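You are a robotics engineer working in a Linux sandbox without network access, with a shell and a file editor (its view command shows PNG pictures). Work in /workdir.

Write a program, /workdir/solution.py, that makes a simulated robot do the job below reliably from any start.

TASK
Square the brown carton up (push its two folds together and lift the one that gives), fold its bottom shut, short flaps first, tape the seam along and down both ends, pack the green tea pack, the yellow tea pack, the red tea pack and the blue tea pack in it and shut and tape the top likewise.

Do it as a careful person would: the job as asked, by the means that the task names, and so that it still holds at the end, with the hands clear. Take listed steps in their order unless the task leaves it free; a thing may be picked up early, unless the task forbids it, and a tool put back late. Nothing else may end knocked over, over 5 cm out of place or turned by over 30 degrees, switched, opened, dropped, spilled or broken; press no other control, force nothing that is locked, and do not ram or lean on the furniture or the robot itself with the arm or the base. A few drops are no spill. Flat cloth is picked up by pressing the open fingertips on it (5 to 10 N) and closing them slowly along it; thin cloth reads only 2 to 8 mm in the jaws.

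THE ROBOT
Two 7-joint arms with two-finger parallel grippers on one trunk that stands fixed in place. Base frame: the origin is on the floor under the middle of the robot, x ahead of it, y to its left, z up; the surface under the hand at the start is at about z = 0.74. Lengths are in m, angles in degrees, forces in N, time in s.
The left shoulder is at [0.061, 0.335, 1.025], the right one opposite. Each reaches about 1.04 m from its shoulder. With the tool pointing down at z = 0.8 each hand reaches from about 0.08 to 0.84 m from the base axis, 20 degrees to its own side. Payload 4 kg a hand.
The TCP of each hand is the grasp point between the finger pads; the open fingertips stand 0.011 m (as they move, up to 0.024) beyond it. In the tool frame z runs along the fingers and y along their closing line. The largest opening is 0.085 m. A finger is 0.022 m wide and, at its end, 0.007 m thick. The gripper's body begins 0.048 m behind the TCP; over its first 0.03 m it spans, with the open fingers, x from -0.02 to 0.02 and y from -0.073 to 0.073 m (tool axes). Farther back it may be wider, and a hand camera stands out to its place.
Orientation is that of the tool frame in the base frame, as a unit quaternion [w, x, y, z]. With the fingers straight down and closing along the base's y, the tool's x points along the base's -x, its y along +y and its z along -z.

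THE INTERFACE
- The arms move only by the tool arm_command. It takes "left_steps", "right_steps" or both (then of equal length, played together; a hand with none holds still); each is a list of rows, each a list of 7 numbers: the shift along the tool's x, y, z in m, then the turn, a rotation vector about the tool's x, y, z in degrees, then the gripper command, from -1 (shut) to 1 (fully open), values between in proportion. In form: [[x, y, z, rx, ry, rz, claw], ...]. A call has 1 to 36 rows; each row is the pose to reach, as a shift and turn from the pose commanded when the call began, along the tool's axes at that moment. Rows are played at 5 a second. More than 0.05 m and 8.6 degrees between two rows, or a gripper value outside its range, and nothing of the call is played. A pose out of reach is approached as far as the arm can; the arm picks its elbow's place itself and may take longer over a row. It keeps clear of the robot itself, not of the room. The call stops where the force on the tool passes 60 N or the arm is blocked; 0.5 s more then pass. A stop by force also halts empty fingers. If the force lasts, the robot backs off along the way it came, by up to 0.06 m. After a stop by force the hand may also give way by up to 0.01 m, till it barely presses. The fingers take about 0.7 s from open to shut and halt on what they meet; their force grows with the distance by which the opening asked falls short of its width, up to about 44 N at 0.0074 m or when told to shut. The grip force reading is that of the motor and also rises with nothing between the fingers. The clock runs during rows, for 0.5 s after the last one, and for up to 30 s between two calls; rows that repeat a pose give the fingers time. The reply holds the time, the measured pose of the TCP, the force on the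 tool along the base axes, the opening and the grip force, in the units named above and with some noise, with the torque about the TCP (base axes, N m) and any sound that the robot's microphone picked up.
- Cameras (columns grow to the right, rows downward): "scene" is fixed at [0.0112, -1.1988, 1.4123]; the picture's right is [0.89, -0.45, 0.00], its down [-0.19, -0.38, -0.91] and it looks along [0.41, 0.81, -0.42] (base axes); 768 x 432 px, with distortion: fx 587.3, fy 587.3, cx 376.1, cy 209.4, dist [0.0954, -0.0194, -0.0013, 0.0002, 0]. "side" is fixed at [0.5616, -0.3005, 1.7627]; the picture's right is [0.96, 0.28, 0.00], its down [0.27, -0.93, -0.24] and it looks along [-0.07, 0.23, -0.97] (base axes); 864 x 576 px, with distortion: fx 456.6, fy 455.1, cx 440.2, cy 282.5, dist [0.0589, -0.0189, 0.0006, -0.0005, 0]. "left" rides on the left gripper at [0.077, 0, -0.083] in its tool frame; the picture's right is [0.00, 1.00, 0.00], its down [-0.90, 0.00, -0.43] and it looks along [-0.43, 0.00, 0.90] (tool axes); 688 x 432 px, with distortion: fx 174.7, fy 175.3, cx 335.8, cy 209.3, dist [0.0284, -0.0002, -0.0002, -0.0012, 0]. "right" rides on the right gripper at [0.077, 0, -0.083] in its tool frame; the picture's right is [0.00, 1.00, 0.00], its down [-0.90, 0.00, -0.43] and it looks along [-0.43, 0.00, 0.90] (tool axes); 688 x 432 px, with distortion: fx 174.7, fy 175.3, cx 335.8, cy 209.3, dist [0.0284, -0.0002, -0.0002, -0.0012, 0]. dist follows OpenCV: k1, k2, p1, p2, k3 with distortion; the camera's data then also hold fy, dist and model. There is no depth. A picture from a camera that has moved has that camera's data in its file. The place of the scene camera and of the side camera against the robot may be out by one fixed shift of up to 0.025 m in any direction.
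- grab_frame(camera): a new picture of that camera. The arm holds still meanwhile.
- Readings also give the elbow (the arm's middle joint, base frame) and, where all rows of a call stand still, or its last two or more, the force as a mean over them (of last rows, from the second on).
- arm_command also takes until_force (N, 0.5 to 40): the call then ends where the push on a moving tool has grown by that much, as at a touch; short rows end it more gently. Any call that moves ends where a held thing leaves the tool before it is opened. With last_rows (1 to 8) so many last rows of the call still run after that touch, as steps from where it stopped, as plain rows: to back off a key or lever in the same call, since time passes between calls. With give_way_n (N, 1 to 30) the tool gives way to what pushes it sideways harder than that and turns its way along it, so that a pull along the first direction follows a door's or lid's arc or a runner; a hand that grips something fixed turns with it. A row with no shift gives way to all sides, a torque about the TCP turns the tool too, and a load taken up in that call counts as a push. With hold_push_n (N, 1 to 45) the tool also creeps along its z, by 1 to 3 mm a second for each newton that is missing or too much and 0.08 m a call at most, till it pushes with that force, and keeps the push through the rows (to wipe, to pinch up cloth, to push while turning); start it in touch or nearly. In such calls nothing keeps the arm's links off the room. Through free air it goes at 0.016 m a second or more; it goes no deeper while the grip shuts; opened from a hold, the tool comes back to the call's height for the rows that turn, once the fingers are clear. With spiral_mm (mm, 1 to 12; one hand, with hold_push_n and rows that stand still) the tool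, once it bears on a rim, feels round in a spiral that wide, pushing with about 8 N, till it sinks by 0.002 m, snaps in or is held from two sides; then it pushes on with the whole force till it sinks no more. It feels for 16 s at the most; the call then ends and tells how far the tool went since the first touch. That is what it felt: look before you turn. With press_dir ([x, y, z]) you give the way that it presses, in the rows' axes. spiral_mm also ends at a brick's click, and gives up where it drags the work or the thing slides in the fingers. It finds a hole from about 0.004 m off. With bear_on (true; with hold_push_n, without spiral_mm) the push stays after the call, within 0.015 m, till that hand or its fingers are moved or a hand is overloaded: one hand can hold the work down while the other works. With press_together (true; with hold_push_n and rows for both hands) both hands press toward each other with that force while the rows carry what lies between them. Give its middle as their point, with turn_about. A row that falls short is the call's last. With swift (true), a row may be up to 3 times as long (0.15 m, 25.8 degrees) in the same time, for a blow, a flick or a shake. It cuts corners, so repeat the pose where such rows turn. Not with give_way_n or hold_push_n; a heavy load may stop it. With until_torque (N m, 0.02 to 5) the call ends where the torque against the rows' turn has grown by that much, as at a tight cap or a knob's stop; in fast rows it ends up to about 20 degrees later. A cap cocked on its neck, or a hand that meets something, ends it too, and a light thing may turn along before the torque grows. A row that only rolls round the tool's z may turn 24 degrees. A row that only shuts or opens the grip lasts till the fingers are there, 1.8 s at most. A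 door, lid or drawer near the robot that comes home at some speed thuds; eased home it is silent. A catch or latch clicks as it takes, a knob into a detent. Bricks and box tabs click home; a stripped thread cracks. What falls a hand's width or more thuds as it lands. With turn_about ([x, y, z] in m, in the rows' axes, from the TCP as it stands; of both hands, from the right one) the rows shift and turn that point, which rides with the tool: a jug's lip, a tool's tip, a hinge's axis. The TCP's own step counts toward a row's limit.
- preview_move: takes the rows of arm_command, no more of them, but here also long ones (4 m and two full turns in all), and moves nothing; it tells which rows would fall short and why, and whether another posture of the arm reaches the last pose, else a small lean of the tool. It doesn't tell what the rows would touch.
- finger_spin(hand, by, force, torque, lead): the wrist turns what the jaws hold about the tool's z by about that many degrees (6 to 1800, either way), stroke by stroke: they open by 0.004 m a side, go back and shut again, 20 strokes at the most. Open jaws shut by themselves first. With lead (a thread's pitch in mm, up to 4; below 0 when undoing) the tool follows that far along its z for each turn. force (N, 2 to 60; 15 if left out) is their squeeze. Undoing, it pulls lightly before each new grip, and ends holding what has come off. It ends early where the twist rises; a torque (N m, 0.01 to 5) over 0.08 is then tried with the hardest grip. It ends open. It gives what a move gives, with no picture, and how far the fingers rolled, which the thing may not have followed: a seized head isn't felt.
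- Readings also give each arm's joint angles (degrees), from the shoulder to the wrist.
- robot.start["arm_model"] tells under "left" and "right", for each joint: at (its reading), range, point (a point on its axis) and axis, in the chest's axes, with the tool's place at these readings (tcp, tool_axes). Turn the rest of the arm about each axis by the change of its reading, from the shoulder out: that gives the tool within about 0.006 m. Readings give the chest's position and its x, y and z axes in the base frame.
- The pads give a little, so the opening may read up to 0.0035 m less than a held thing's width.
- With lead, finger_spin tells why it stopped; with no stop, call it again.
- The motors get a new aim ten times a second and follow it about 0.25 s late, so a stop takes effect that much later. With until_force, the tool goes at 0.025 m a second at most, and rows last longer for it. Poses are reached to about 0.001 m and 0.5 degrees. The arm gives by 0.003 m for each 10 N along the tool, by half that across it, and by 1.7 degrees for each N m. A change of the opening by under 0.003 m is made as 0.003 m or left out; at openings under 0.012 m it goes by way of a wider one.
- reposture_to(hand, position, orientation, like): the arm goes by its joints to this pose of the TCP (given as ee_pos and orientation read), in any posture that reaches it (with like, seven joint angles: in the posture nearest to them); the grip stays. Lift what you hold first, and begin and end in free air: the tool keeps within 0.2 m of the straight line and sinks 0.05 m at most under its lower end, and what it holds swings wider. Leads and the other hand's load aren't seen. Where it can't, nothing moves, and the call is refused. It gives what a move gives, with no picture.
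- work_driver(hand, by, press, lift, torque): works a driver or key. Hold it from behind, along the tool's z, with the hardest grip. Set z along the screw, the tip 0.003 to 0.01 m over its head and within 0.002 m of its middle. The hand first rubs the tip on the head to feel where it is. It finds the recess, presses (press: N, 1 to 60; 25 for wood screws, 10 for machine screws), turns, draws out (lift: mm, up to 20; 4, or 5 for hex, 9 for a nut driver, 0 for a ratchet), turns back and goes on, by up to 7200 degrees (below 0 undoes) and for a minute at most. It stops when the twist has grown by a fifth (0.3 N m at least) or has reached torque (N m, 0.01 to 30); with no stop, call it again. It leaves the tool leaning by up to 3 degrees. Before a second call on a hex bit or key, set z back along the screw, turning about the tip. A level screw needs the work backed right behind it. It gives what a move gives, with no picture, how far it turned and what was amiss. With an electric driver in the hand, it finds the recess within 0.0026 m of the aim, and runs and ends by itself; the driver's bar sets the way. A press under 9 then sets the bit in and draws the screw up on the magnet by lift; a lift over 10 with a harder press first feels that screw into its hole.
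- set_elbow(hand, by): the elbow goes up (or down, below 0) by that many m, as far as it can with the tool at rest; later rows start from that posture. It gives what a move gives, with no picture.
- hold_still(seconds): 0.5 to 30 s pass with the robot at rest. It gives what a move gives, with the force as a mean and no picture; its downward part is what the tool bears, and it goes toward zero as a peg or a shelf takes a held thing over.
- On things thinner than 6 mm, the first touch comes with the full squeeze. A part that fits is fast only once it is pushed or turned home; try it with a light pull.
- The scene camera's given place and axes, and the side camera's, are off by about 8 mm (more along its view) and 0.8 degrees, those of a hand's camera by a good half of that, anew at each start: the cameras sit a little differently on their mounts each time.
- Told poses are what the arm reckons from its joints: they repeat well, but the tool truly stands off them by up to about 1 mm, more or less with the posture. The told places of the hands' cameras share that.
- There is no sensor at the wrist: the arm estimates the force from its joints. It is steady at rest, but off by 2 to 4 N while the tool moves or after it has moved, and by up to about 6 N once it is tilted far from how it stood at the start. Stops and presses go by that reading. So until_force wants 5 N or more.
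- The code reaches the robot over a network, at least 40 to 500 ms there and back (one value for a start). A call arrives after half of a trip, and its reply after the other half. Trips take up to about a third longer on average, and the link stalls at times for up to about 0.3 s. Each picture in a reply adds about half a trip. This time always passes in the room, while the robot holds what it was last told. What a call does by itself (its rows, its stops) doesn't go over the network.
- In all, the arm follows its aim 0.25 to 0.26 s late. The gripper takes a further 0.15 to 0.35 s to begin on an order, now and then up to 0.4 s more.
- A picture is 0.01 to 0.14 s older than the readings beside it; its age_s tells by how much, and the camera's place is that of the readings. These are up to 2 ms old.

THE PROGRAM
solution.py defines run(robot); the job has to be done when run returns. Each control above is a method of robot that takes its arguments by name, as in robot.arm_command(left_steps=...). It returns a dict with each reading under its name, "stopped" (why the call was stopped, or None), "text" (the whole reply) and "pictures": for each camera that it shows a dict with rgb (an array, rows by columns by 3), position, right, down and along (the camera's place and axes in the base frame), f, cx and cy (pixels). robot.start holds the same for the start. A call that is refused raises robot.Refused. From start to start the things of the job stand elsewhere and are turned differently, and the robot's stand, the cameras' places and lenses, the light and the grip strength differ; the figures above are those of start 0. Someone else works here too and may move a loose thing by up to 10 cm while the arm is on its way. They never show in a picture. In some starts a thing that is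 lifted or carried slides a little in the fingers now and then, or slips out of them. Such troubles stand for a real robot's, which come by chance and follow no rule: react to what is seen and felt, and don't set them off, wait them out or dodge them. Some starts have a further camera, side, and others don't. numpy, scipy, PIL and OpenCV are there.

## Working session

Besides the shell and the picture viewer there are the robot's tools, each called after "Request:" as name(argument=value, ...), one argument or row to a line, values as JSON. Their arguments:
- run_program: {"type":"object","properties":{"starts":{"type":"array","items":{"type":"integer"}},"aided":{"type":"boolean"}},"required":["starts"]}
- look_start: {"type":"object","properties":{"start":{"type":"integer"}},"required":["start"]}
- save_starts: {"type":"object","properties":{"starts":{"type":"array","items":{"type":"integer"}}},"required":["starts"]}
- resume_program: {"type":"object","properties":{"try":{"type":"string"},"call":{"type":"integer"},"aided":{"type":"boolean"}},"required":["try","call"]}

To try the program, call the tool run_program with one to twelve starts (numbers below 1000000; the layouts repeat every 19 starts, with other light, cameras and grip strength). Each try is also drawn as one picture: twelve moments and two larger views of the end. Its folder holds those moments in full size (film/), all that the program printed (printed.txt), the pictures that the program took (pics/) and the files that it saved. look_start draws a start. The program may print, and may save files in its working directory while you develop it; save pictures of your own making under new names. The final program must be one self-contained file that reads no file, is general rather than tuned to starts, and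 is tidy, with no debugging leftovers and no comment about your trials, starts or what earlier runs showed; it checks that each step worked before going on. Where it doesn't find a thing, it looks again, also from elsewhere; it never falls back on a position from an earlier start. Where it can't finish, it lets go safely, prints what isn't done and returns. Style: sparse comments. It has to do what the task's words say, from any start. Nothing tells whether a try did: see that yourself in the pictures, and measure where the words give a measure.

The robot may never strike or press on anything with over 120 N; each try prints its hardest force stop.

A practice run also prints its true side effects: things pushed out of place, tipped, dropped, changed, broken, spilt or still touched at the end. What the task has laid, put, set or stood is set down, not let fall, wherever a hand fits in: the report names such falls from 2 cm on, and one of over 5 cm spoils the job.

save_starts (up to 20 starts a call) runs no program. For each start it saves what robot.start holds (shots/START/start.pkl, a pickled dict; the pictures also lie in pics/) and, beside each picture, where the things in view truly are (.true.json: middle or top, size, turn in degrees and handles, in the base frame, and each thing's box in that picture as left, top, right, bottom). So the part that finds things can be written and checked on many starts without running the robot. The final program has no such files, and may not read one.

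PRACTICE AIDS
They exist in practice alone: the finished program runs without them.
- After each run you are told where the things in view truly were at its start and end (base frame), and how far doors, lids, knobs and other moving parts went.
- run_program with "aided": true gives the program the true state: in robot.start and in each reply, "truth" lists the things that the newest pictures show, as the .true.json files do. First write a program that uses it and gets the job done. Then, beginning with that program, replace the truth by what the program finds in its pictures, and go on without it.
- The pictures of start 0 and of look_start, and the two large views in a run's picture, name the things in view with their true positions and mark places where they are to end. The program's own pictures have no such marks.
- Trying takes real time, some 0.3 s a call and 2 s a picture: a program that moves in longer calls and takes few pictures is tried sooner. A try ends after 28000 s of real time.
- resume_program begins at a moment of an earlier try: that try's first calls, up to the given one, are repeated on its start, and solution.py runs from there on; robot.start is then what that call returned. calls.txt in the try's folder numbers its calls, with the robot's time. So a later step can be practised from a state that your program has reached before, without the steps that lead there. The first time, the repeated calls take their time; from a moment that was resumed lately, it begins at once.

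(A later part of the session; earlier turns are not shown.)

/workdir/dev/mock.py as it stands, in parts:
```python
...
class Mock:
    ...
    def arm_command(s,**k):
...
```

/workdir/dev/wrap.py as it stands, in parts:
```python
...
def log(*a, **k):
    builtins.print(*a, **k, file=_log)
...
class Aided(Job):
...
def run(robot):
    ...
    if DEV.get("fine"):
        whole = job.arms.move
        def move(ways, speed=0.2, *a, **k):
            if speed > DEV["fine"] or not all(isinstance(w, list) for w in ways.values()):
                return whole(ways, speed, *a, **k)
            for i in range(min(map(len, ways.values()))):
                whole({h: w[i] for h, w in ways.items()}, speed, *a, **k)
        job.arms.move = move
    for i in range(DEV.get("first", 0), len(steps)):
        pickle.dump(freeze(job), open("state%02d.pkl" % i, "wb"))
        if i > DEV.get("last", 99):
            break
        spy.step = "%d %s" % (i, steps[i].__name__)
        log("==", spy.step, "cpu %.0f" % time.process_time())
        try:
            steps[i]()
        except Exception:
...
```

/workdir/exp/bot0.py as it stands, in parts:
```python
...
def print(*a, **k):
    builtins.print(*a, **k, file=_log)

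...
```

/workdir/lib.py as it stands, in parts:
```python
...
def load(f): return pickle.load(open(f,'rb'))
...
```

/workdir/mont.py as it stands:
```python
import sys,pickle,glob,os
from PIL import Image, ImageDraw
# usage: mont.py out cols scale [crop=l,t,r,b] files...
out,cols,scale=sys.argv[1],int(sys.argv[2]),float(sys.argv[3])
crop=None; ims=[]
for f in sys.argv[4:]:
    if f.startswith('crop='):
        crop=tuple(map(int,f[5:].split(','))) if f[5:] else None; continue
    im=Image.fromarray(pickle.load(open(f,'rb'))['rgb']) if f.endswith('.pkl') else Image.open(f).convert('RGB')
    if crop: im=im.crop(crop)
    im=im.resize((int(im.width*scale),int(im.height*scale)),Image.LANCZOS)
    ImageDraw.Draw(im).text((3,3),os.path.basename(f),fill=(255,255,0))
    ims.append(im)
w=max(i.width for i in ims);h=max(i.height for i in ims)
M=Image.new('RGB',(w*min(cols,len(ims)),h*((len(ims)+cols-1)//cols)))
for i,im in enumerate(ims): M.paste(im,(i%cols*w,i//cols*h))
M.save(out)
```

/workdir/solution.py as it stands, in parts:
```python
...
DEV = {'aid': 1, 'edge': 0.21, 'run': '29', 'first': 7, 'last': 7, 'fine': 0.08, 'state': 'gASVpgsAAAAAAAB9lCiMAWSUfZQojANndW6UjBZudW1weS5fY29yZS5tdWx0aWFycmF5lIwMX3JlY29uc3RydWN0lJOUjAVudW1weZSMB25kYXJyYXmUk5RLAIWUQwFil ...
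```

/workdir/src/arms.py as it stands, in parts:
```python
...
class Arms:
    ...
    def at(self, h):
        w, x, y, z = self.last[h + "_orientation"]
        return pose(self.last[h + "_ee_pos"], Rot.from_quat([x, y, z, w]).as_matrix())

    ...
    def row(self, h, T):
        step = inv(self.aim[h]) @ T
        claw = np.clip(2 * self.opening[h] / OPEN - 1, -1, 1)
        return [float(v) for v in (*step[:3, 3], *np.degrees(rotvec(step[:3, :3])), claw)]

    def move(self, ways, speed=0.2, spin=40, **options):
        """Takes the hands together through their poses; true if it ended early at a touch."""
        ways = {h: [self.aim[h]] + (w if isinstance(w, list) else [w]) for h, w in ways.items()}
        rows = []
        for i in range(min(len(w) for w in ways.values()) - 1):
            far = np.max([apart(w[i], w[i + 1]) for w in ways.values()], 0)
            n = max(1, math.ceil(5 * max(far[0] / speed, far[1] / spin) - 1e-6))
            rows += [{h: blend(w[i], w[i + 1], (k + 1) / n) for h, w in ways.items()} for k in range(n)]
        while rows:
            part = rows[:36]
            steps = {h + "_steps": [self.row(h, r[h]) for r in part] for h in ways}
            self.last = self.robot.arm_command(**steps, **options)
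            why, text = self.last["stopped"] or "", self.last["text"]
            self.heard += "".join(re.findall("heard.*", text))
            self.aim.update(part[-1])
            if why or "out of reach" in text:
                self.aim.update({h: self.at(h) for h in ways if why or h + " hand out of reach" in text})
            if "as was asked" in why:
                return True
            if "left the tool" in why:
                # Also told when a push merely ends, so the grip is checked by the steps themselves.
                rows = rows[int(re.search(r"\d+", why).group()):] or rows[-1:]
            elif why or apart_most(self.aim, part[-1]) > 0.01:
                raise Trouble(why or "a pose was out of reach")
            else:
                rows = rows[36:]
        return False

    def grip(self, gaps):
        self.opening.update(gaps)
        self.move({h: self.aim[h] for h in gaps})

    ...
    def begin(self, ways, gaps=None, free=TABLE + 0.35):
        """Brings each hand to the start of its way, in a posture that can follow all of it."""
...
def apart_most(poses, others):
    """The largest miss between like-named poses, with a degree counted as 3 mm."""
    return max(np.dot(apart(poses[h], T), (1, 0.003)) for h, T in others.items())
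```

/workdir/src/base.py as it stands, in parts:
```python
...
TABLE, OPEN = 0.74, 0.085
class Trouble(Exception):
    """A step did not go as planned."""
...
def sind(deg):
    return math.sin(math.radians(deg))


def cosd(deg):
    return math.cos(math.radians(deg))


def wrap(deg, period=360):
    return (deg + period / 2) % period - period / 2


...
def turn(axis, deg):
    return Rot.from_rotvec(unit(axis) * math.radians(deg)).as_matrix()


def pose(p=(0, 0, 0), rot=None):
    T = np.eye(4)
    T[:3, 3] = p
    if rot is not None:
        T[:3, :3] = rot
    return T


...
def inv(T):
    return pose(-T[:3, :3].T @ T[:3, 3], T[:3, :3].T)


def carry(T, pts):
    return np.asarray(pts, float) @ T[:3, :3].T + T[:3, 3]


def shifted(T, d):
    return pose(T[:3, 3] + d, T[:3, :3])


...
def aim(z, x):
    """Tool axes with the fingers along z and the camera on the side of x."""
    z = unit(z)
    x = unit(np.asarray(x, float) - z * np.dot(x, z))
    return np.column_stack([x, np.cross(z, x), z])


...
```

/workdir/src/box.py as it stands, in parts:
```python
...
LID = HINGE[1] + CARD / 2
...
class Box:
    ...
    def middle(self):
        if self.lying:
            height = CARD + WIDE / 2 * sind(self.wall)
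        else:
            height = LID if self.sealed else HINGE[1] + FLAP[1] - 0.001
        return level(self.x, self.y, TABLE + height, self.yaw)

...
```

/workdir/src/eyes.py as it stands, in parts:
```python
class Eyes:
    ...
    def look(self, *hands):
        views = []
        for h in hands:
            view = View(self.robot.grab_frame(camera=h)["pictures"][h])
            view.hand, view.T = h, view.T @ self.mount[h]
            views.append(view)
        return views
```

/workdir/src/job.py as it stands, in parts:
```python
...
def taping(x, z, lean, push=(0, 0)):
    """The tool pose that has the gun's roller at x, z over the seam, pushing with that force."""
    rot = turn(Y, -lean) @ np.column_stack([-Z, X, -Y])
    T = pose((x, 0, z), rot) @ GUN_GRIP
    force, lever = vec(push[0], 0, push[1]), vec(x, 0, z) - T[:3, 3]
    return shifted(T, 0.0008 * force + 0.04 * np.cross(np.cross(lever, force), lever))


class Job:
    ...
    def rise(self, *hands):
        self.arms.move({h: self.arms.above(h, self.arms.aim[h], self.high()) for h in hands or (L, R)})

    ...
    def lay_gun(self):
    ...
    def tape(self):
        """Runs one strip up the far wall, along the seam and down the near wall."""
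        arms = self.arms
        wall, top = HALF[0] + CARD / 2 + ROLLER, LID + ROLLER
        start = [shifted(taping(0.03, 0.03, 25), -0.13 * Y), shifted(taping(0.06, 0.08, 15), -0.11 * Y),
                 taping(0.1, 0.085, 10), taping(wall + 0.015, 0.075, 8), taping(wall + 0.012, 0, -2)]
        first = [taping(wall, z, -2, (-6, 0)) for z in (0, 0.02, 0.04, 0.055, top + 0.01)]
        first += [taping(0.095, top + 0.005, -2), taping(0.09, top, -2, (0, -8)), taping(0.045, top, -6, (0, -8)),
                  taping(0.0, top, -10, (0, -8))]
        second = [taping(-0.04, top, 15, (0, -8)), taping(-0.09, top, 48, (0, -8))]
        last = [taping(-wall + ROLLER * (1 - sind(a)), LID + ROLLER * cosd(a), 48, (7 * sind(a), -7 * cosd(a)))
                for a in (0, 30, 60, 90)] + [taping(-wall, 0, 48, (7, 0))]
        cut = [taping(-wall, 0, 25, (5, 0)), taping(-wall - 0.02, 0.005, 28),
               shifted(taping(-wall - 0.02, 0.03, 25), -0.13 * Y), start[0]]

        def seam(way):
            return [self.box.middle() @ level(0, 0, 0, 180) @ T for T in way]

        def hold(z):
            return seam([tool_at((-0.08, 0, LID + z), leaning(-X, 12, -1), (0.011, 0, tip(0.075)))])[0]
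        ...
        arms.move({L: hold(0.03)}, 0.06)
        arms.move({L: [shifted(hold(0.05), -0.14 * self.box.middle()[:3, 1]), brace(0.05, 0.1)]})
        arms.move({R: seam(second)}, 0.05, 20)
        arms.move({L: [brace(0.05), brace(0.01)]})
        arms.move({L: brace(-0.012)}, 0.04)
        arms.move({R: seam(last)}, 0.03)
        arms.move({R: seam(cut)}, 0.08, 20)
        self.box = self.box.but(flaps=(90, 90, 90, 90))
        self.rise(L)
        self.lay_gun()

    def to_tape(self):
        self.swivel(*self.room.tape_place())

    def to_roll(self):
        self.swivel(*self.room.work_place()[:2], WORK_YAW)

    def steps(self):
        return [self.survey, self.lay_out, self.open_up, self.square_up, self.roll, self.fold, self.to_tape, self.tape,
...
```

Request:
resume_program(
  try="029_start16",
  call=82,
  aided=true,
)

```text
start 16: the program ran to its end; ended at 221 s after 39 calls; force stops 0; side effects: carton front bottom is still touched; picture: runs/030_start16/film.png
truly, at the start (base frame, m): brown carton middle [0.39, -0.14, 0.742], turned -86.0 degrees; tea pack middle [0.247, 0.161, 0.78], turned -179.0 degrees; brown carton inside top [0.346, -0.143, 0.813], turned -86.0 degrees; tea pack middle [0.561, 0.134, 0.78], turned -102.0 degrees; tea pack middle [0.245, 0.012, 0.78], turned -16.0 degrees; tea pack middle [0.381, 0.081, 0.78], turned 77.0 degrees; brown carton left wall middle [0.388, -0.11, 0.748], turned to 2.0 degrees (shut 90.0, open 0.0); brown carton left top flap middle [0.47, -0.103, 0.748], turned to 0.0 degrees (shut 90.0, open 0.0); brown carton front top flap middle [0.477, -0.133, 0.742], turned to 0.0 degrees (shut 90.0, open 0.0); brown carton back wall middle [0.401, -0.279, 0.751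], turned to 178.0 degrees (shut 90.0, open 0.0); brown carton back top flap middle [0.487, -0.272, 0.751], turned to 0.0 degrees (shut 90.0, open 0.0); brown carton left bottom flap middle [0.306, -0.116, 0.748], turned to 0.0 degrees (shut 90.0, open 0.0); brown carton front bottom flap middle [0.304, -0.146, 0.742], turned to 0.0 degrees (shut 90.0, open 0.0); brown carton right wall middle [0.404, -0.309, 0.744], turned to 2.0 degrees (shut 90.0, open 0.0); brown carton right top flap middle [0.486, -0.303, 0.744], turned to -0.0 degrees (shut 90.0, open 0.0); brown carton back bottom flap middle [0.315, -0.286, 0.751], turned to 0.0 degrees (shut 90.0, open 0.0)
truly, at the end (base frame, m): brown carton middle [0.358, -0.139, 0.861], turned -153.0 degrees; tea pack middle [0.247, 0.161, 0.78], turned -179.0 degrees; brown carton inside top [0.391, -0.203, 0.906], turned -153.0 degrees; tea pack middle [0.561, 0.134, 0.78], turned -102.0 degrees; tea pack middle [0.245, 0.012, 0.78], turned -16.0 degrees; tea pack middle [0.381, 0.081, 0.78], turned 77.0 degrees; brown carton front bottom flap middle [0.375, -0.171, 0.912], turned to 90.3 degrees (shut 90.0, open 0.0); brown carton left bottom flap middle [0.45, -0.172, 0.908], turned to 90.0 degrees (shut 90.0, open 0.0); brown carton back bottom flap middle [0.408, -0.235, 0.912], turned to 90.3 degrees (shut 90.0, open 0.0); brown carton right bottom flap middle [0.333, -0.233, 0.908], turned to 90.0 degrees (shut 90.0, open 0.0); brown carton left wall middle [0.482, -0.156, 0.861], turned to 89.9 degrees (shut 90.0, open 0.0); brown carton back wall middle [0.424, -0.266, 0.861], turned to 90.1 degrees (shut 90.0, open 0.0); brown carton right wall middle [0.301, -0.25, 0.861], turned to 89.9 degrees (shut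 90.0, open 0.0); brown carton front top flap middle [0.358, -0.139, 0.775], turned to -0.6 degrees (shut 90.0, open 0.0); brown carton left top flap middle [0.482, -0.156, 0.779], turned to -0.0 degrees (shut 90.0, open 0.0); brown carton back top flap middle [0.424, -0.265, 0.775], turned to 2.5 degrees (shut 90.0, open 0.0)
truly, parts that move: brown carton left wall turns from 90 (shut) to 0 (open) degrees: 2 at the start, 2 to 90.5 on the way, 89.9 at the end; brown carton left top flap turns from 90 (shut) to 0 (open) degrees: 0 at the start, 0 to 0 on the way, -0 at the end; brown carton front top flap turns from 90 (shut) to 0 (open) degrees: 0 at the start, -0.9 to 1.6 on the way, -0.6 at the end; brown carton back wall turns from 90 (shut) to 0 (open) degrees: 178 at the start, 89.5 to 178 on the way, 90.1 at the end; brown carton back top flap turns from 90 (shut) to 0 (open) degrees: 0 at the start, -0.2 to 4.1 on the way, 2.5 at the end; brown carton left bottom flap turns from 90 (shut) to 0 (open) degrees: 0 at the start, 0 to 90 on the way, 90 at the end; brown carton front bottom flap turns from 90 (shut) to 0 (open) degrees: 0 at the start, -0.5 to 90.4 on the way, 90.3 at the end; brown carton right wall turns from 90 (shut) to 0 (open) degrees: 2 at the start, 2 to 90.5 on the way, 89.9 at the end
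```

```bash
cd /workdir && ./lg . take_gun:13
```

```text
runs/030_start16
95 [175] take_gun:13 R:F0,0,-2 g22.0 | 0.391 -0.201 y-152.6 w89.9 f[90 90 90 90]
96 [178] tape:28 R:F-1,0,-1 g22.0 | 0.391 -0.201 y-152.6 w89.9 f[90 90 90 90]
97 [180] tape:29 R:e2,1,1 F4,4,-1 g22.8 | 0.390 -0.201 y-152.6 w89.9 f[90 90 90 90]
98 [181] tape:29 R:e2,0,0 F3,2,-2 g22.8 | 0.390 -0.202 y-152.5 w89.9 f[90 90 90 90]
99 [182] tape:29 R:F2,2,-3 g22.8 | 0.389 -0.202 y-152.5 w89.9 f[90 90 90 90]
100 [183] tape:29 R:F3,1,-2 g22.8 | 0.390 -0.202 y-152.5 w89.9 f[90 90 90 90]
101 [185] tape:29 R:F0,1,-2 g22.0 | 0.391 -0.201 y-152.6 w89.9 f[90 90 90 90] >heard: rip
102 [186] tape:29 R:e0,1,2 F1,1,3 g22.0 | 0.391 -0.201 y-152.6 w89.9 f[90 90 90 90]
103 [187] tape:29 R:e0,2,7 F2,2,16 g23.2 | 0.391 -0.201 y-152.7 w89.9 f[90 90 90 90] >heard: rip
104 [188] tape:29 R:e0,1,4 F2,0,10 g23.9 | 0.391 -0.201 y-152.7 w89.9 f[90 90 90 90] >heard: rip
105 [190] tape:29 R:e0,1,3 F2,2,9 g23.9 | 0.391 -0.201 y-152.7 w89.9 f[90 90 90 90] >heard: rip
106 [191] tape:30 L:e0,0,-12 F1,0,0 g74.5 | 0.391 -0.201 y-152.6 w89.9 f[90 90 90 90] >heard: rip >stopped in row 4 (left hand): the held thing left the tool; the commanded pose is now the m
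107 [192] tape:30 L:F1,1,-2 g74.5 | 0.391 -0.201 y-152.6 w89.9 f[90 90 90 90]
108 [197] tape:31 L:F1,0,0 g74.5 | 0.391 -0.201 y-152.6 w89.9 f[90 90 90 90] >heard: rip
109 [200] tape:32 R:e0,1,9 F-2,0,13 g22.4 | 0.391 -0.202 y-152.5 w89.9 f[90 90 90 90] >heard: rip, rip
110 [204] tape:32 R:e0,1,6 F0,-1,4 g23.2 | 0.391 -0.202 y-152.5 w89.9 f[90 90 90 90] >heard: rip, rip, rip
111 [206] tape:33 L:F1,-2,0 g74.5 | 0.391 -0.202 y-152.5 w89.9 f[90 90 90 90]
112 [207] tape:34 L:e0,-2,11 F1,1,20 g77.5 | 0.391 -0.203 y-152.6 w89.9 f[90 90 90 90]
113 [208] tape:35 R:e-1,1,5 F-1,-1,-2 g22.0 | 0.391 -0.203 y-152.6 w89.9 f[90 90 90 90]
114 [209] tape:35 R:e0,1,6 F-1,0,-1 g22.0 | 0.391 -0.203 y-152.6 w89.9 f[90 90 90 90]
115 [210] tape:35 R:e-1,1,6 F-1,-1,-1 g22.0 | 0.391 -0.203 y-152.6 w89.9 f[90 90 90 90]
116 [210] tape:35 R:e0,1,6 F-1,-1,-1 g22.0 | 0.391 -0.203 y-152.6 w89.9 f[90 90 90 90]
117 [213] tape:35 R:e-1,1,6 F-1,-1,-2 g22.4 | 0.391 -0.203 y-152.6 w89.9 f[90 90 90 90] >heard: rip
118 [215] tape:36 R:e-3,2,7 F-6,-3,5 g23.6 | 0.391 -0.203 y-152.6 w89.9 f[90 90 90 90] >heard: snap
119 [216] tape:36 R:e0,1,6 F-1,1,0 g22.4 | 0.391 -0.203 y-152.6 w89.9 f[90 90 90 90]
120 [218] tape:36 R:e0,1,4 F0,0,-2 g22.4 | 0.391 -0.203 y-152.6 w89.9 f[90 90 90 90]
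121 [221] tape:36 R:e-24,-12,3 F-1,0,3 g0.0 | 0.391 -0.203 y-152.5 w89.9 f[90 90 90 90] >heard: thud, thud >stopped in row 10 (right hand): the held thing left the tool; the commanded pose i
Traceback (most recent call last):
  File "solution.py", line 910, in run
    steps[i]()
    ~~~~~~~~^^
  File "solution.py", line 740, in tape
    arms.move({R: seam(cut)}, 0.08, 20)
    ~~~~~~~~~^^^^^^^^^^^^^^^^^^^^^^^^^^
  File "solution.py", line 901, in move
    whole({h: w[i] for h, w in ways.items()}, speed, *a, **k)
    ~~~~~^^^^^^^^^^^^^^^^^^^^^^^^^^^^^^^^^^^^^^^^^^^^^^^^^^^^
  File "solution.py", line 283, in move
    self.last = self.robot.arm_command(**steps, **options)
                ~~~~~~~~~~~~~~~~~~~~~~^^^^^^^^^^^^^^^^^^^^
  File "solution.py", line 842, in call
    raise SystemError("thud")
SystemError: thud
```

```bash
cd /workdir && cat last/printed.txt | head; ls last/film; python3 -c "
from PIL import Image
im=Image.open('last/film.png'); print(im.size)"
```

```text
00_95s.png
01_100s.png
02_117s.png
03_124s.png
04_131s.png
05_148s.png
06_156s.png
07_175s.png
08_186s.png
09_197s.png
10_221s.png
11_221s.png
(1280, 1000)
```

View /workdir/last/film.png

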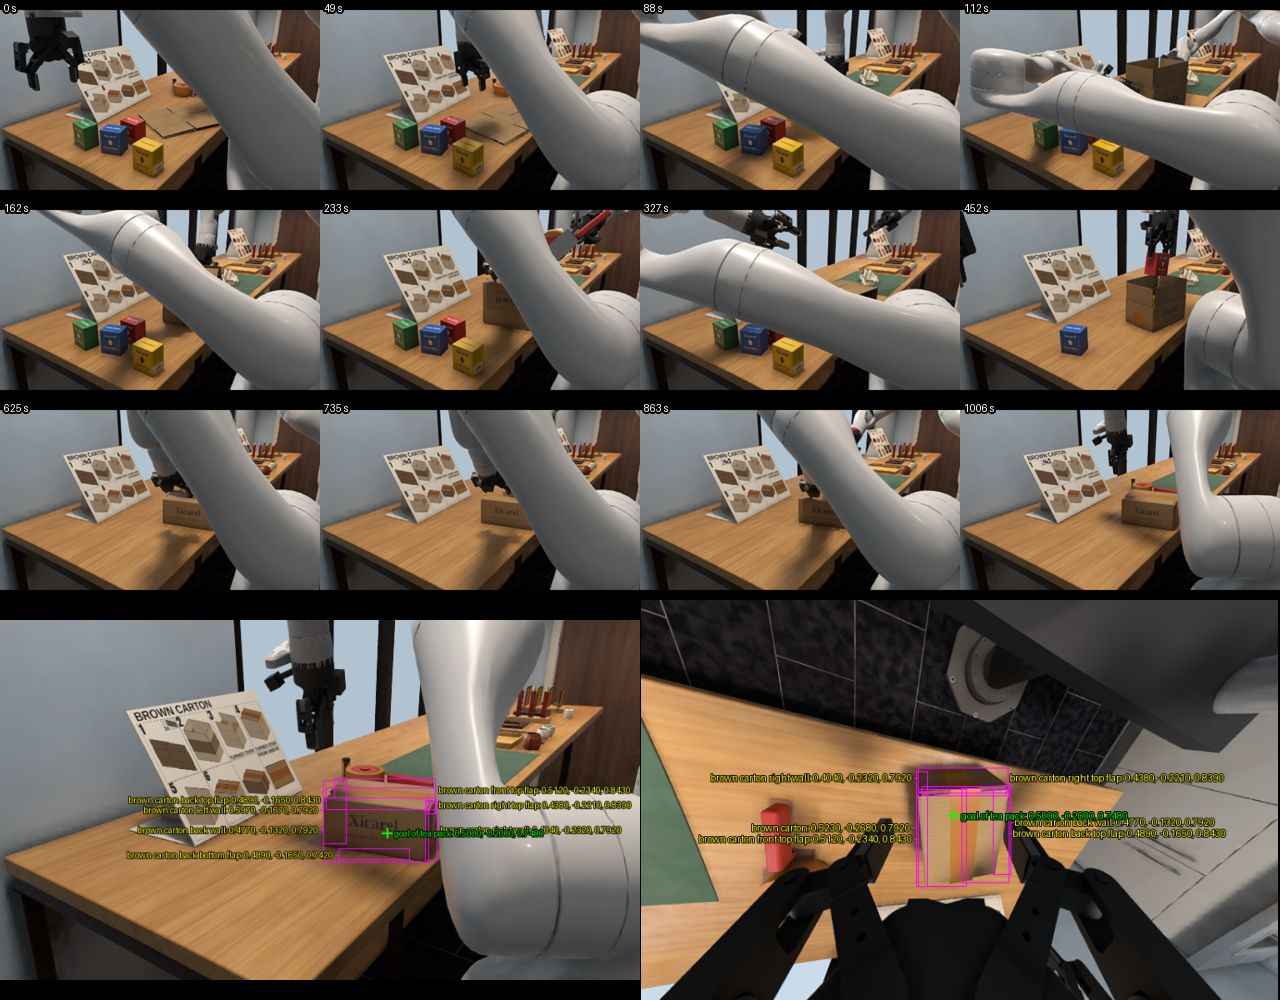

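```bash
cd /workdir && W=400 ./lg . "^106" "^107" | cut -c150-400; tail -5 last/calls.txt | cut -c1-250; cat > dev/probe.py <<'E'

def probe(job):
    arms = job.arms
    arms.aim = {h: arms.at(h) for h in (L, R)}
    T = arms.aim[R]
    d = -job.box.middle()[:3, 0]
    for k in range(7):
        arms.move({R: shifted(T, d * 0.0275 * k)}, 0.08)
        if k % 2 == 0 or k == 5:
            for c in ("side", "left"):
                try: arms.robot.grab_frame(camera=c)
                except Exception as e: log(e)
E
python3 - <<'E'
s=open('mk').read()
s=s.replace("""    src+=open('dev/wrap.py').read()""","""    if dev.get('probe'): src+=open('dev/probe.py').read()
    src+=open('dev/wrap.py').read()""")
open('mk','w').write(s)
s=open('dev/wrap.py').read()
s=s.replace("""    for i in range(DEV.get("first", 0), len(steps)):""","""    if DEV.get("probe"):
        spy.calls, spy.step = DEV["probe"], "probe"
        try:
            probe(job)
        except Exception:
            log(traceback.format_exc()[-500:])
        return
    for i in range(DEV.get("first", 0), len(steps)):""").replace("[-900:]","[-500:]")
open('dev/wrap.py','w').write(s)
E
./mk aid=1 edge=0.21 run=29 first=7 probe=120
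```

```text
the tool; the commanded pose is now the measured one

117 212.9 s arm_command
118 214.8 s arm_command
119 216.0 s arm_command
120 218.4 s arm_command
121 221.3 s arm_command
resume runs/029_start16 call 82
```

Request:
resume_program(
  try="030_start16",
  call=120,
  aided=true,
)

```text
start 16: the program ran to its end; ended at 221 s after 1 calls; force stops 0; side effects: carton front bottom is still touched; picture: runs/031_start16/film.png
truly, at the start (base frame, m): brown carton middle [0.39, -0.14, 0.742], turned -86.0 degrees; tea pack middle [0.247, 0.161, 0.78], turned -179.0 degrees; brown carton inside top [0.346, -0.143, 0.813], turned -86.0 degrees; tea pack middle [0.561, 0.134, 0.78], turned -102.0 degrees; tea pack middle [0.245, 0.012, 0.78], turned -16.0 degrees; tea pack middle [0.381, 0.081, 0.78], turned 77.0 degrees; brown carton left wall middle [0.388, -0.11, 0.748], turned to 2.0 degrees (shut 90.0, open 0.0); brown carton left top flap middle [0.47, -0.103, 0.748], turned to 0.0 degrees (shut 90.0, open 0.0); brown carton front top flap middle [0.477, -0.133, 0.742], turned to 0.0 degrees (shut 90.0, open 0.0); brown carton back wall middle [0.401, -0.279, 0.751], turned to 178.0 degrees (shut 90.0, open 0.0); brown carton back top flap middle [0.487, -0.272, 0.751], turned to 0.0 degrees (shut 90.0, open 0.0); brown carton left bottom flap middle [0.306, -0.116, 0.748], turned to 0.0 degrees (shut 90.0, open 0.0); brown carton front bottom flap middle [0.304, -0.146, 0.742], turned to 0.0 degrees (shut 90.0, open 0.0); brown carton right wall middle [0.404, -0.309, 0.744], turned to 2.0 degrees (shut 90.0, open 0.0); brown carton right top flap middle [0.486, -0.303, 0.744], turned to -0.0 degrees (shut 90.0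, open 0.0); brown carton back bottom flap middle [0.315, -0.286, 0.751], turned to 0.0 degrees (shut 90.0, open 0.0)
truly, at the end (base frame, m): brown carton middle [0.359, -0.138, 0.861], turned -153.0 degrees; tea pack middle [0.247, 0.161, 0.78], turned -179.0 degrees; brown carton inside top [0.392, -0.202, 0.906], turned -153.0 degrees; tea pack middle [0.561, 0.134, 0.78], turned -102.0 degrees; tea pack middle [0.245, 0.012, 0.78], turned -16.0 degrees; tea pack middle [0.381, 0.081, 0.78], turned 77.0 degrees; brown carton front bottom flap middle [0.375, -0.17, 0.912], turned to 90.3 degrees (shut 90.0, open 0.0); brown carton left bottom flap middle [0.451, -0.172, 0.908], turned to 90.0 degrees (shut 90.0, open 0.0); brown carton back bottom flap middle [0.409, -0.234, 0.912], turned to 90.3 degrees (shut 90.0, open 0.0); brown carton right bottom flap middle [0.333, -0.233, 0.908], turned to 90.0 degrees (shut 90.0, open 0.0); brown carton left wall middle [0.482, -0.156, 0.861], turned to 90.0 degrees (shut 90.0, open 0.0); brown carton back wall middle [0.425, -0.266, 0.861], turned to 90.0 degrees (shut 90.0, open 0.0); brown carton right wall middle [0.301, -0.249, 0.861], turned to 90.0 degrees (shut 90.0, open 0.0); brown carton front top flap middle [0.358, -0.138, 0.775], turned to -0.9 degrees (shut 90.0, open 0.0); brown carton back top flap middle [0.424, -0.264, 0.775], turned to 3.6 degrees (shut 90.0, open 0.0); brown carton right top flap middle [0.301, -0.249, 0.779], turned to 0.1 degrees (shut 90.0, open 0.0)
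truly, parts that move: brown carton left wall turns from 90 (shut) to 0 (open) degrees: 2 at the start, 2 to 90 on the way, 90 at the end; brown carton left top flap turns from 90 (shut) to 0 (open) degrees: 0 at the start, 0 to 0 on the way, -0 at the end; brown carton front top flap turns from 90 (shut) to 0 (open) degrees: 0 at the start, -1.3 to 1.6 on the way, -0.9 at the end; brown carton back wall turns from 90 (shut) to 0 (open) degrees: 178 at the start, 90 to 178 on the way, 90 at the end; brown carton back top flap turns from 90 (shut) to 0 (open) degrees: 0 at the start, 0 to 3.6 on the way, 3.6 at the end; brown carton left bottom flap turns from 90 (shut) to 0 (open) degrees: 0 at the start, 0 to 90 on the way, 90 at the end; brown carton front bottom flap turns from 90 (shut) to 0 (open) degrees: 0 at the start, 0 to 90.4 on the way, 90.3 at the end; brown carton right wall turns from 90 (shut) to 0 (open) degrees: 2 at the start, 2 to 90 on the way, 90 at the end
```

```bash
cd /workdir && ./lg; ls last
```

```text
runs/031_start16
121 [221]  R:F0,1,2 g60.0 | 0.392 -0.202 y-152.8 w90.0 f[90 90 90 90] >heard: thud
Traceback (most recent call last):
  File "solution.py", line 918, in run
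    probe(job)
    ~~~~~^^^^^
  File "solution.py", line 761, in probe
    arms.move({R: shifted(T, d * 0.0275 * k)}, 0.08)
    ~~~~~~~~~^^^^^^^^^^^^^^^^^^^^^^^^^^^^^^^^^^^^^^^
  File "solution.py", line 283, in move
    self.last = self.robot.arm_command(**steps, **options)
                ~~~~~~~~~~~~~~~~~~~~~~^^^^^^^^^^^^^^^^^^^^
  File "solution.py", line 854, in call
    raise SystemError("thud")
SystemError: thud

calls.txt
film
film.png
log.txt
printed.txt
solution.py
```

```bash
cd /workdir && sed -i 's/    T = arms.aim\[R\]/    arms.opening = {L: 0.075, R: 0}\n    T = arms.aim[R]/' dev/probe.py && ./mk aid=1 edge=0.21 run=29 first=7 probe=120
```

```text
resume runs/029_start16 call 82
```

Request:
resume_program(
  try="030_start16",
  call=120,
  aided=true,
)

```text
start 16: the program ran to its end; ended at 228 s after 17 calls; force stops 0; side effects: carton front bottom is still touched; tape gun is still touched; picture: runs/032_start16/film.png
truly, at the start (base frame, m): brown carton middle [0.39, -0.14, 0.742], turned -86.0 degrees; tea pack middle [0.247, 0.161, 0.78], turned -179.0 degrees; brown carton inside top [0.346, -0.143, 0.813], turned -86.0 degrees; tea pack middle [0.561, 0.134, 0.78], turned -102.0 degrees; tea pack middle [0.245, 0.012, 0.78], turned -16.0 degrees; tea pack middle [0.381, 0.081, 0.78], turned 77.0 degrees; brown carton left wall middle [0.388, -0.11, 0.748], turned to 2.0 degrees (shut 90.0, open 0.0); brown carton left top flap middle [0.47, -0.103, 0.748], turned to 0.0 degrees (shut 90.0, open 0.0); brown carton front top flap middle [0.477, -0.133, 0.742], turned to 0.0 degrees (shut 90.0, open 0.0); brown carton back wall middle [0.401, -0.279, 0.751], turned to 178.0 degrees (shut 90.0, open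 0.0); brown carton back top flap middle [0.487, -0.272, 0.751], turned to 0.0 degrees (shut 90.0, open 0.0); brown carton left bottom flap middle [0.306, -0.116, 0.748], turned to 0.0 degrees (shut 90.0, open 0.0); brown carton front bottom flap middle [0.304, -0.146, 0.742], turned to 0.0 degrees (shut 90.0, open 0.0); brown carton right wall middle [0.404, -0.309, 0.744], turned to 2.0 degrees (shut 90.0, open 0.0); brown carton right top flap middle [0.486, -0.303, 0.744], turned to -0.0 degrees (shut 90.0, open 0.0); brown carton back bottom flap middle [0.315, -0.286, 0.751], turned to 0.0 degrees (shut 90.0, open 0.0)
truly, at the end (base frame, m): brown carton middle [0.359, -0.139, 0.861], turned -153.0 degrees; tea pack middle [0.247, 0.161, 0.78], turned -179.0 degrees; brown carton inside top [0.392, -0.203, 0.906], turned -153.0 degrees; tea pack middle [0.561, 0.134, 0.78], turned -102.0 degrees; tea pack middle [0.245, 0.012, 0.78], turned -16.0 degrees; tea pack middle [0.381, 0.081, 0.78], turned 77.0 degrees; brown carton front bottom flap middle [0.375, -0.171, 0.912], turned to 90.3 degrees (shut 90.0, open 0.0); brown carton left bottom flap middle [0.45, -0.173, 0.908], turned to 90.0 degrees (shut 90.0, open 0.0); red tape gun middle [0.459, -0.307, 1.045], turned 26.0 degrees; brown carton back bottom flap middle [0.408, -0.235, 0.912], turned to 90.3 degrees (shut 90.0, open 0.0); brown carton right bottom flap middle [0.333, -0.234, 0.908], turned to 90.0 degrees (shut 90.0, open 0.0); brown carton left wall middle [0.482, -0.156, 0.861], turned to 89.9 degrees (shut 90.0, open 0.0); brown carton back wall middle [0.425, -0.267, 0.861], turned to 90.1 degrees (shut 90.0, open 0.0); brown carton right wall middle [0.301, -0.25, 0.861], turned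 to 89.9 degrees (shut 90.0, open 0.0); brown carton front top flap middle [0.358, -0.139, 0.775], turned to -1.3 degrees (shut 90.0, open 0.0); brown carton back top flap middle [0.424, -0.265, 0.775], turned to 3.2 degrees (shut 90.0, open 0.0)
truly, parts that move: brown carton left wall turns from 90 (shut) to 0 (open) degrees: 2 at the start, 2 to 89.9 on the way, 89.9 at the end; brown carton left top flap turns from 90 (shut) to 0 (open) degrees: 0 at the start, 0 to 0 on the way, 0 at the end; brown carton front top flap turns from 90 (shut) to 0 (open) degrees: 0 at the start, -1.3 to 0 on the way, -1.3 at the end; brown carton back wall turns from 90 (shut) to 0 (open) degrees: 178 at the start, 90.1 to 178 on the way, 90.1 at the end; brown carton back top flap turns from 90 (shut) to 0 (open) degrees: 0 at the start, 0 to 3.2 on the way, 3.2 at the end; brown carton left bottom flap turns from 90 (shut) to 0 (open) degrees: 0 at the start, 0 to 90 on the way, 90 at the end; brown carton front bottom flap turns from 90 (shut) to 0 (open) degrees: 0 at the start, 0 to 90.3 on the way, 90.3 at the end; brown carton right wall turns from 90 (shut) to 0 (open) degrees: 2 at the start, 2 to 89.9 on the way, 89.9 at the end
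```

```bash
cd /workdir && ./lg; ls last; python3 mont.py tmp/a.png 3 0.7 $(ls last/v*.pkl | head -6)
```

```text
runs/032_start16
121 [220]  R:F-1,1,-2 g22.4 | 0.392 -0.203 y-152.6 w89.9 f[90 90 90 90]
124 [221]  R:F-2,0,-1 g22.4 | 0.392 -0.203 y-152.6 w89.9 f[90 90 90 90]
125 [222]  R:F0,0,-3 g22.4 | 0.392 -0.203 y-152.6 w89.9 f[90 90 90 90]
128 [224]  R:F0,1,-1 g22.4 | 0.392 -0.203 y-152.6 w89.9 f[90 90 90 90]
129 [225]  R:e0,0,2 F-1,-1,-2 g22.4 | 0.392 -0.203 y-152.6 w89.9 f[90 90 90 90]
132 [226]  R:F-1,1,-1 g22.4 | 0.392 -0.203 y-152.6 w89.9 f[90 90 90 90]
135 [228]  R:e-1,0,2 F0,0,-2 g22.4 | 0.392 -0.203 y-152.6 w89.9 f[90 90 90 90]
calls.txt
film
film.png
log.txt
pics
printed.txt
solution.py
v122.pkl
v123.pkl
v126.pkl
v127.pkl
v130.pkl
v131.pkl
v133.pkl
v134.pkl
v136.pkl
v137.pkl
```

View /workdir/tmp/a.png

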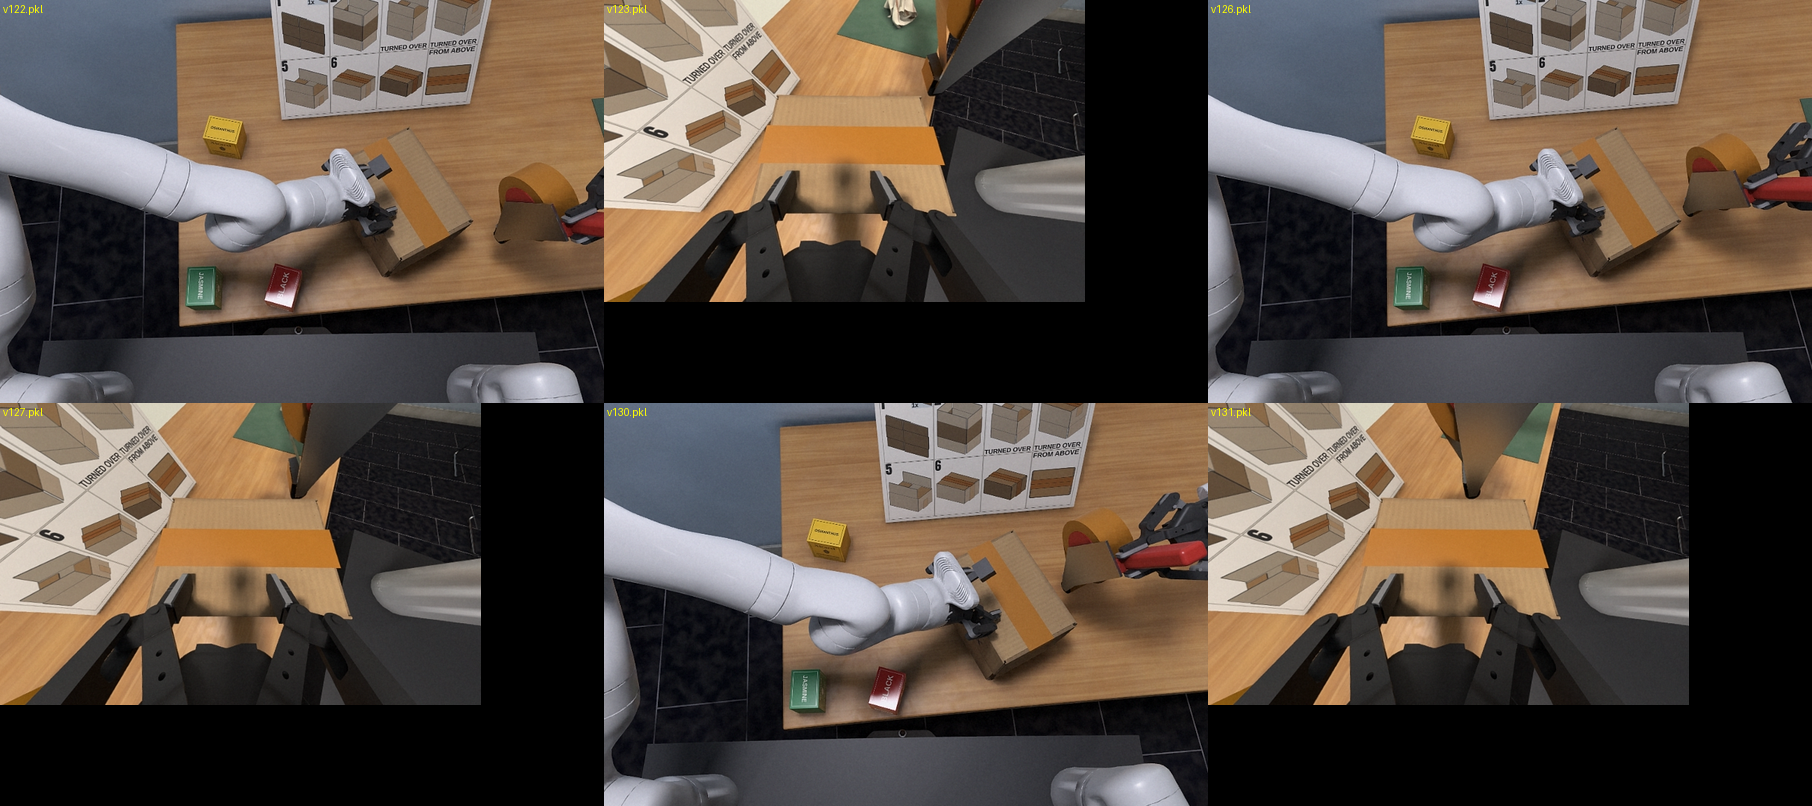

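```bash
cd /workdir && ./py - <<'E'
from lib import *
G=pose((-0.19, 0.031, 0), turn(Y, -13) @ aim(-Z, X))
for f in sorted(glob.glob('last/v*.pkl')):
    p=load(f)
    for t in p['truth'] or []:
        if 'gun' in t['name']:
            T=p['hands'][R]@inv(G)
            print(f,carry(inv(T),t['centre'])*1000,{k:v for k,v in t.items() if k not in('name','centre')})
E
python3 mont.py tmp/a.png 2 3 crop=620,150,864,400 last/v133.pkl last/v136.pkl
```

```text
last/v122.pkl [-140.8886   47.3774    0.5192] {'size': [0.307, 0.125, 0.058], 'yaw': 26.0, 'tilt': 90, 'foot_top_z': [0.878, 1.209], 'handles': [[0.268, -0.408, 1.123]]}
last/v123.pkl [-140.8886   47.3774    0.5192] {'size': [0.307, 0.125, 0.058], 'yaw': 26.0, 'tilt': 90, 'foot_top_z': [0.878, 1.209], 'handles': [[0.268, -0.408, 1.123]]}
last/v126.pkl [-139.9956   47.6449    1.0969] {'size': [0.307, 0.125, 0.058], 'yaw': 26.0, 'tilt': 90, 'foot_top_z': [0.878, 1.21], 'handles': [[0.316, -0.382, 1.124]]}
last/v127.pkl [-139.9956   47.6449    1.0969] {'size': [0.307, 0.125, 0.058], 'yaw': 26.0, 'tilt': 90, 'foot_top_z': [0.878, 1.21], 'handles': [[0.316, -0.382, 1.124]]}
last/v130.pkl [-140.2302   47.6961    0.9039] {'size': [0.307, 0.125, 0.058], 'yaw': 26.0, 'tilt': 90, 'foot_top_z': [0.879, 1.211], 'handles': [[0.365, -0.356, 1.125]]}
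last/v131.pkl [-140.2302   47.6961    0.9039] {'size': [0.307, 0.125, 0.058], 'yaw': 26.0, 'tilt': 90, 'foot_top_z': [0.879, 1.211], 'handles': [[0.365, -0.356, 1.125]]}
last/v133.pkl [-140.9538   47.3845    0.5145] {'size': [0.307, 0.125, 0.058], 'yaw': 26.0, 'tilt': 90, 'foot_top_z': [0.879, 1.21], 'handles': [[0.389, -0.343, 1.124]]}
last/v134.pkl [-140.9538   47.3845    0.5145] {'size': [0.307, 0.125, 0.058], 'yaw': 26.0, 'tilt': 90, 'foot_top_z': [0.879, 1.21], 'handles': [[0.389, -0.343, 1.124]]}
last/v136.pkl [-139.9421   47.9642    0.8892] {'size': [0.307, 0.125, 0.058], 'yaw': 26.0, 'tilt': 90, 'foot_top_z': [0.879, 1.211], 'handles': [[0.413, -0.33, 1.125]]}
last/v137.pkl [-139.9421   47.9642    0.8892] {'size': [0.307, 0.125, 0.058], 'yaw': 26.0, 'tilt': 90, 'foot_top_z': [0.879, 1.211], 'handles': [[0.413, -0.331, 1.125]]}
```

View /workdir/tmp/a.png

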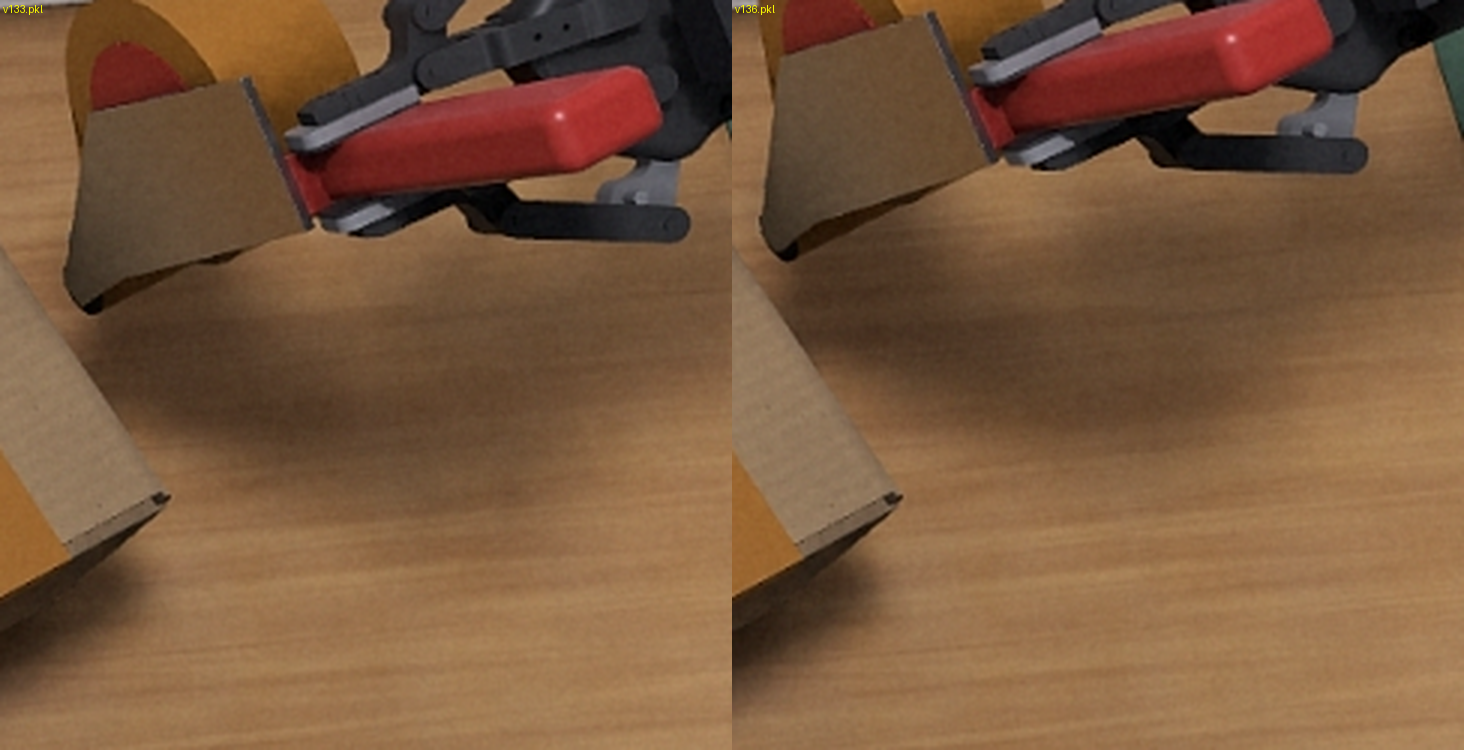

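```bash
cd /workdir
python3 - <<'E'
s=open('src/arms.py').read()
old=s[s.index("        while rows:\n"):s.index("    def grip(")]
new='''        while rows:
            part = rows[:36]
            steps = {h + "_steps": [self.row(h, r[h]) for r in part] for h in part[0]}
            self.last = self.robot.arm_command(**steps, **options)
            why, text = self.last["stopped"] or "", self.last["text"]
            self.heard += "".join(re.findall("heard.*", text))
            wanted = self.aim | part[-1]
            self.aim = {h: self.at(h) if why or h + " hand out of reach" in text else T for h, T in wanted.items()}
            if "as was asked" in why:
                return True
            if "left the tool" in why:
                # Also told when a push merely ends, so the grip is checked by the steps themselves.
                rows = [wanted | r for r in rows[int(re.search(r"\\d+", why).group()):] or rows[-1:]]
            elif why or apart_most(self.aim, wanted) > 0.01:
                raise Trouble(why or "a pose was out of reach")
            else:
                rows = rows[36:]
        return False

'''
s=s.replace(old,new)
open('src/arms.py','w').write(s)
s=open('src/job.py').read()
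s=s.replace("taping(wall, z, -2, (-6, 0))","taping(wall, z, -2, (-8.5, 0))")
s=s.replace("(7 * sind(a), -7 * cosd(a))","(9 * sind(a), -8 * cosd(a))").replace("[taping(-wall, 0, 48, (7, 0))]","[taping(-wall, z, 48, (9, 0)) for z in (0.035, 0.018, 0)]")
s=s.replace("""        self.rise(L)
        self.lay_gun()
""","""        self.rise(L)
        self.lay_gun()
        self.inspect()

    def inspect(self):
        B = self.box.middle()
        self.arms.begin({L: [B @ pose((-0.12, -0.05, LID + 0.08), aim((0, 0.3, -1), -X))],
                         R: [B @ pose((0.12, 0.05, LID + 0.08), aim((0, -0.2, -1), X))]}, {L: OPEN, R: OPEN})
        self.eyes.look(L, R)
""")
open('src/job.py','w').write(s)
E
./mk aid=1 edge=0.21 run=29 first=7 last=10 fine=0.045
```

```text
resume runs/029_start16 call 82
```

Request:
resume_program(
  try="029_start16",
  call=82,
  aided=true,
)

```text
start 16: the program ran to its end; ended at 311 s after 81 calls; force stops 0; side effects: none; picture: runs/033_start16/film.png
truly, at the start (base frame, m): brown carton middle [0.39, -0.14, 0.742], turned -86.0 degrees; tea pack middle [0.247, 0.161, 0.78], turned -179.0 degrees; brown carton inside top [0.346, -0.143, 0.813], turned -86.0 degrees; tea pack middle [0.561, 0.134, 0.78], turned -102.0 degrees; tea pack middle [0.245, 0.012, 0.78], turned -16.0 degrees; tea pack middle [0.381, 0.081, 0.78], turned 77.0 degrees; brown carton left wall middle [0.388, -0.11, 0.748], turned to 2.0 degrees (shut 90.0, open 0.0); brown carton left top flap middle [0.47, -0.103, 0.748], turned to 0.0 degrees (shut 90.0, open 0.0); brown carton front top flap middle [0.477, -0.133, 0.742], turned to 0.0 degrees (shut 90.0, open 0.0); brown carton back wall middle [0.401, -0.279, 0.751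], turned to 178.0 degrees (shut 90.0, open 0.0); brown carton back top flap middle [0.487, -0.272, 0.751], turned to 0.0 degrees (shut 90.0, open 0.0); brown carton left bottom flap middle [0.306, -0.116, 0.748], turned to 0.0 degrees (shut 90.0, open 0.0); brown carton front bottom flap middle [0.304, -0.146, 0.742], turned to 0.0 degrees (shut 90.0, open 0.0); brown carton right wall middle [0.404, -0.309, 0.744], turned to 2.0 degrees (shut 90.0, open 0.0); brown carton right top flap middle [0.486, -0.303, 0.744], turned to -0.0 degrees (shut 90.0, open 0.0); brown carton back bottom flap middle [0.315, -0.286, 0.751], turned to 0.0 degrees (shut 90.0, open 0.0)
truly, at the end (base frame, m): brown carton middle [0.293, -0.256, 0.885], turned -93.0 degrees; tea pack middle [0.247, 0.161, 0.78], turned -179.0 degrees; tea pack middle [0.561, 0.134, 0.78], turned -102.0 degrees; tea pack middle [0.245, 0.012, 0.78], turned -16.0 degrees; tea pack middle [0.381, 0.081, 0.78], turned 77.0 degrees; brown carton front bottom flap middle [0.367, -0.259, 0.858], turned to 50.2 degrees (shut 90.0, open 0.0); brown carton right bottom flap middle [0.339, -0.324, 0.814], turned to 86.7 degrees (shut 90.0, open 0.0); brown carton left bottom flap middle [0.345, -0.192, 0.814], turned to 86.7 degrees (shut 90.0, open 0.0); brown carton right wall middle [0.288, -0.358, 0.813], turned to 89.9 degrees (shut 90.0, open 0.0); brown carton left wall middle [0.298, -0.154, 0.813], turned to 89.9 degrees (shut 90.0, open 0.0); brown carton back bottom flap middle [0.367, -0.259, 0.769], turned to 50.1 degrees (shut 90.0, open 0.0); brown carton right top flap middle [0.206, -0.354, 0.814], turned to 0.1 degrees (shut 90.0, open 0.0); brown carton front top flap middle [0.207, -0.252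, 0.885], turned to 0.4 degrees (shut 90.0, open 0.0); brown carton left top flap middle [0.216, -0.151, 0.813], turned to 1.4 degrees (shut 90.0, open 0.0); red tape gun middle [0.634, -0.317, 0.769], turned 105.0 degrees; brown carton back wall middle [0.293, -0.256, 0.742], turned to 90.1 degrees (shut 90.0, open 0.0)
truly, parts that move: brown carton left wall turns from 90 (shut) to 0 (open) degrees: 2 at the start, 2 to 89.9 on the way, 89.9 at the end; brown carton left top flap turns from 90 (shut) to 0 (open) degrees: 0 at the start, 0 to 1.5 on the way, 1.4 at the end; brown carton front top flap turns from 90 (shut) to 0 (open) degrees: 0 at the start, 0 to 1.6 on the way, 0.4 at the end; brown carton back wall turns from 90 (shut) to 0 (open) degrees: 178 at the start, 90.1 to 178 on the way, 90.1 at the end; brown carton back top flap turns from 90 (shut) to 0 (open) degrees: 0 at the start, 0 to 1.3 on the way, 0.8 at the end; brown carton left bottom flap turns from 90 (shut) to 0 (open) degrees: 0 at the start, 0 to 90 on the way, 86.7 at the end; brown carton front bottom flap turns from 90 (shut) to 0 (open) degrees: 0 at the start, 0 to 90.3 on the way, 50.2 at the end; brown carton right wall turns from 90 (shut) to 0 (open) degrees: 2 at the start, 2 to 89.9 on the way, 89.9 at the end
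```

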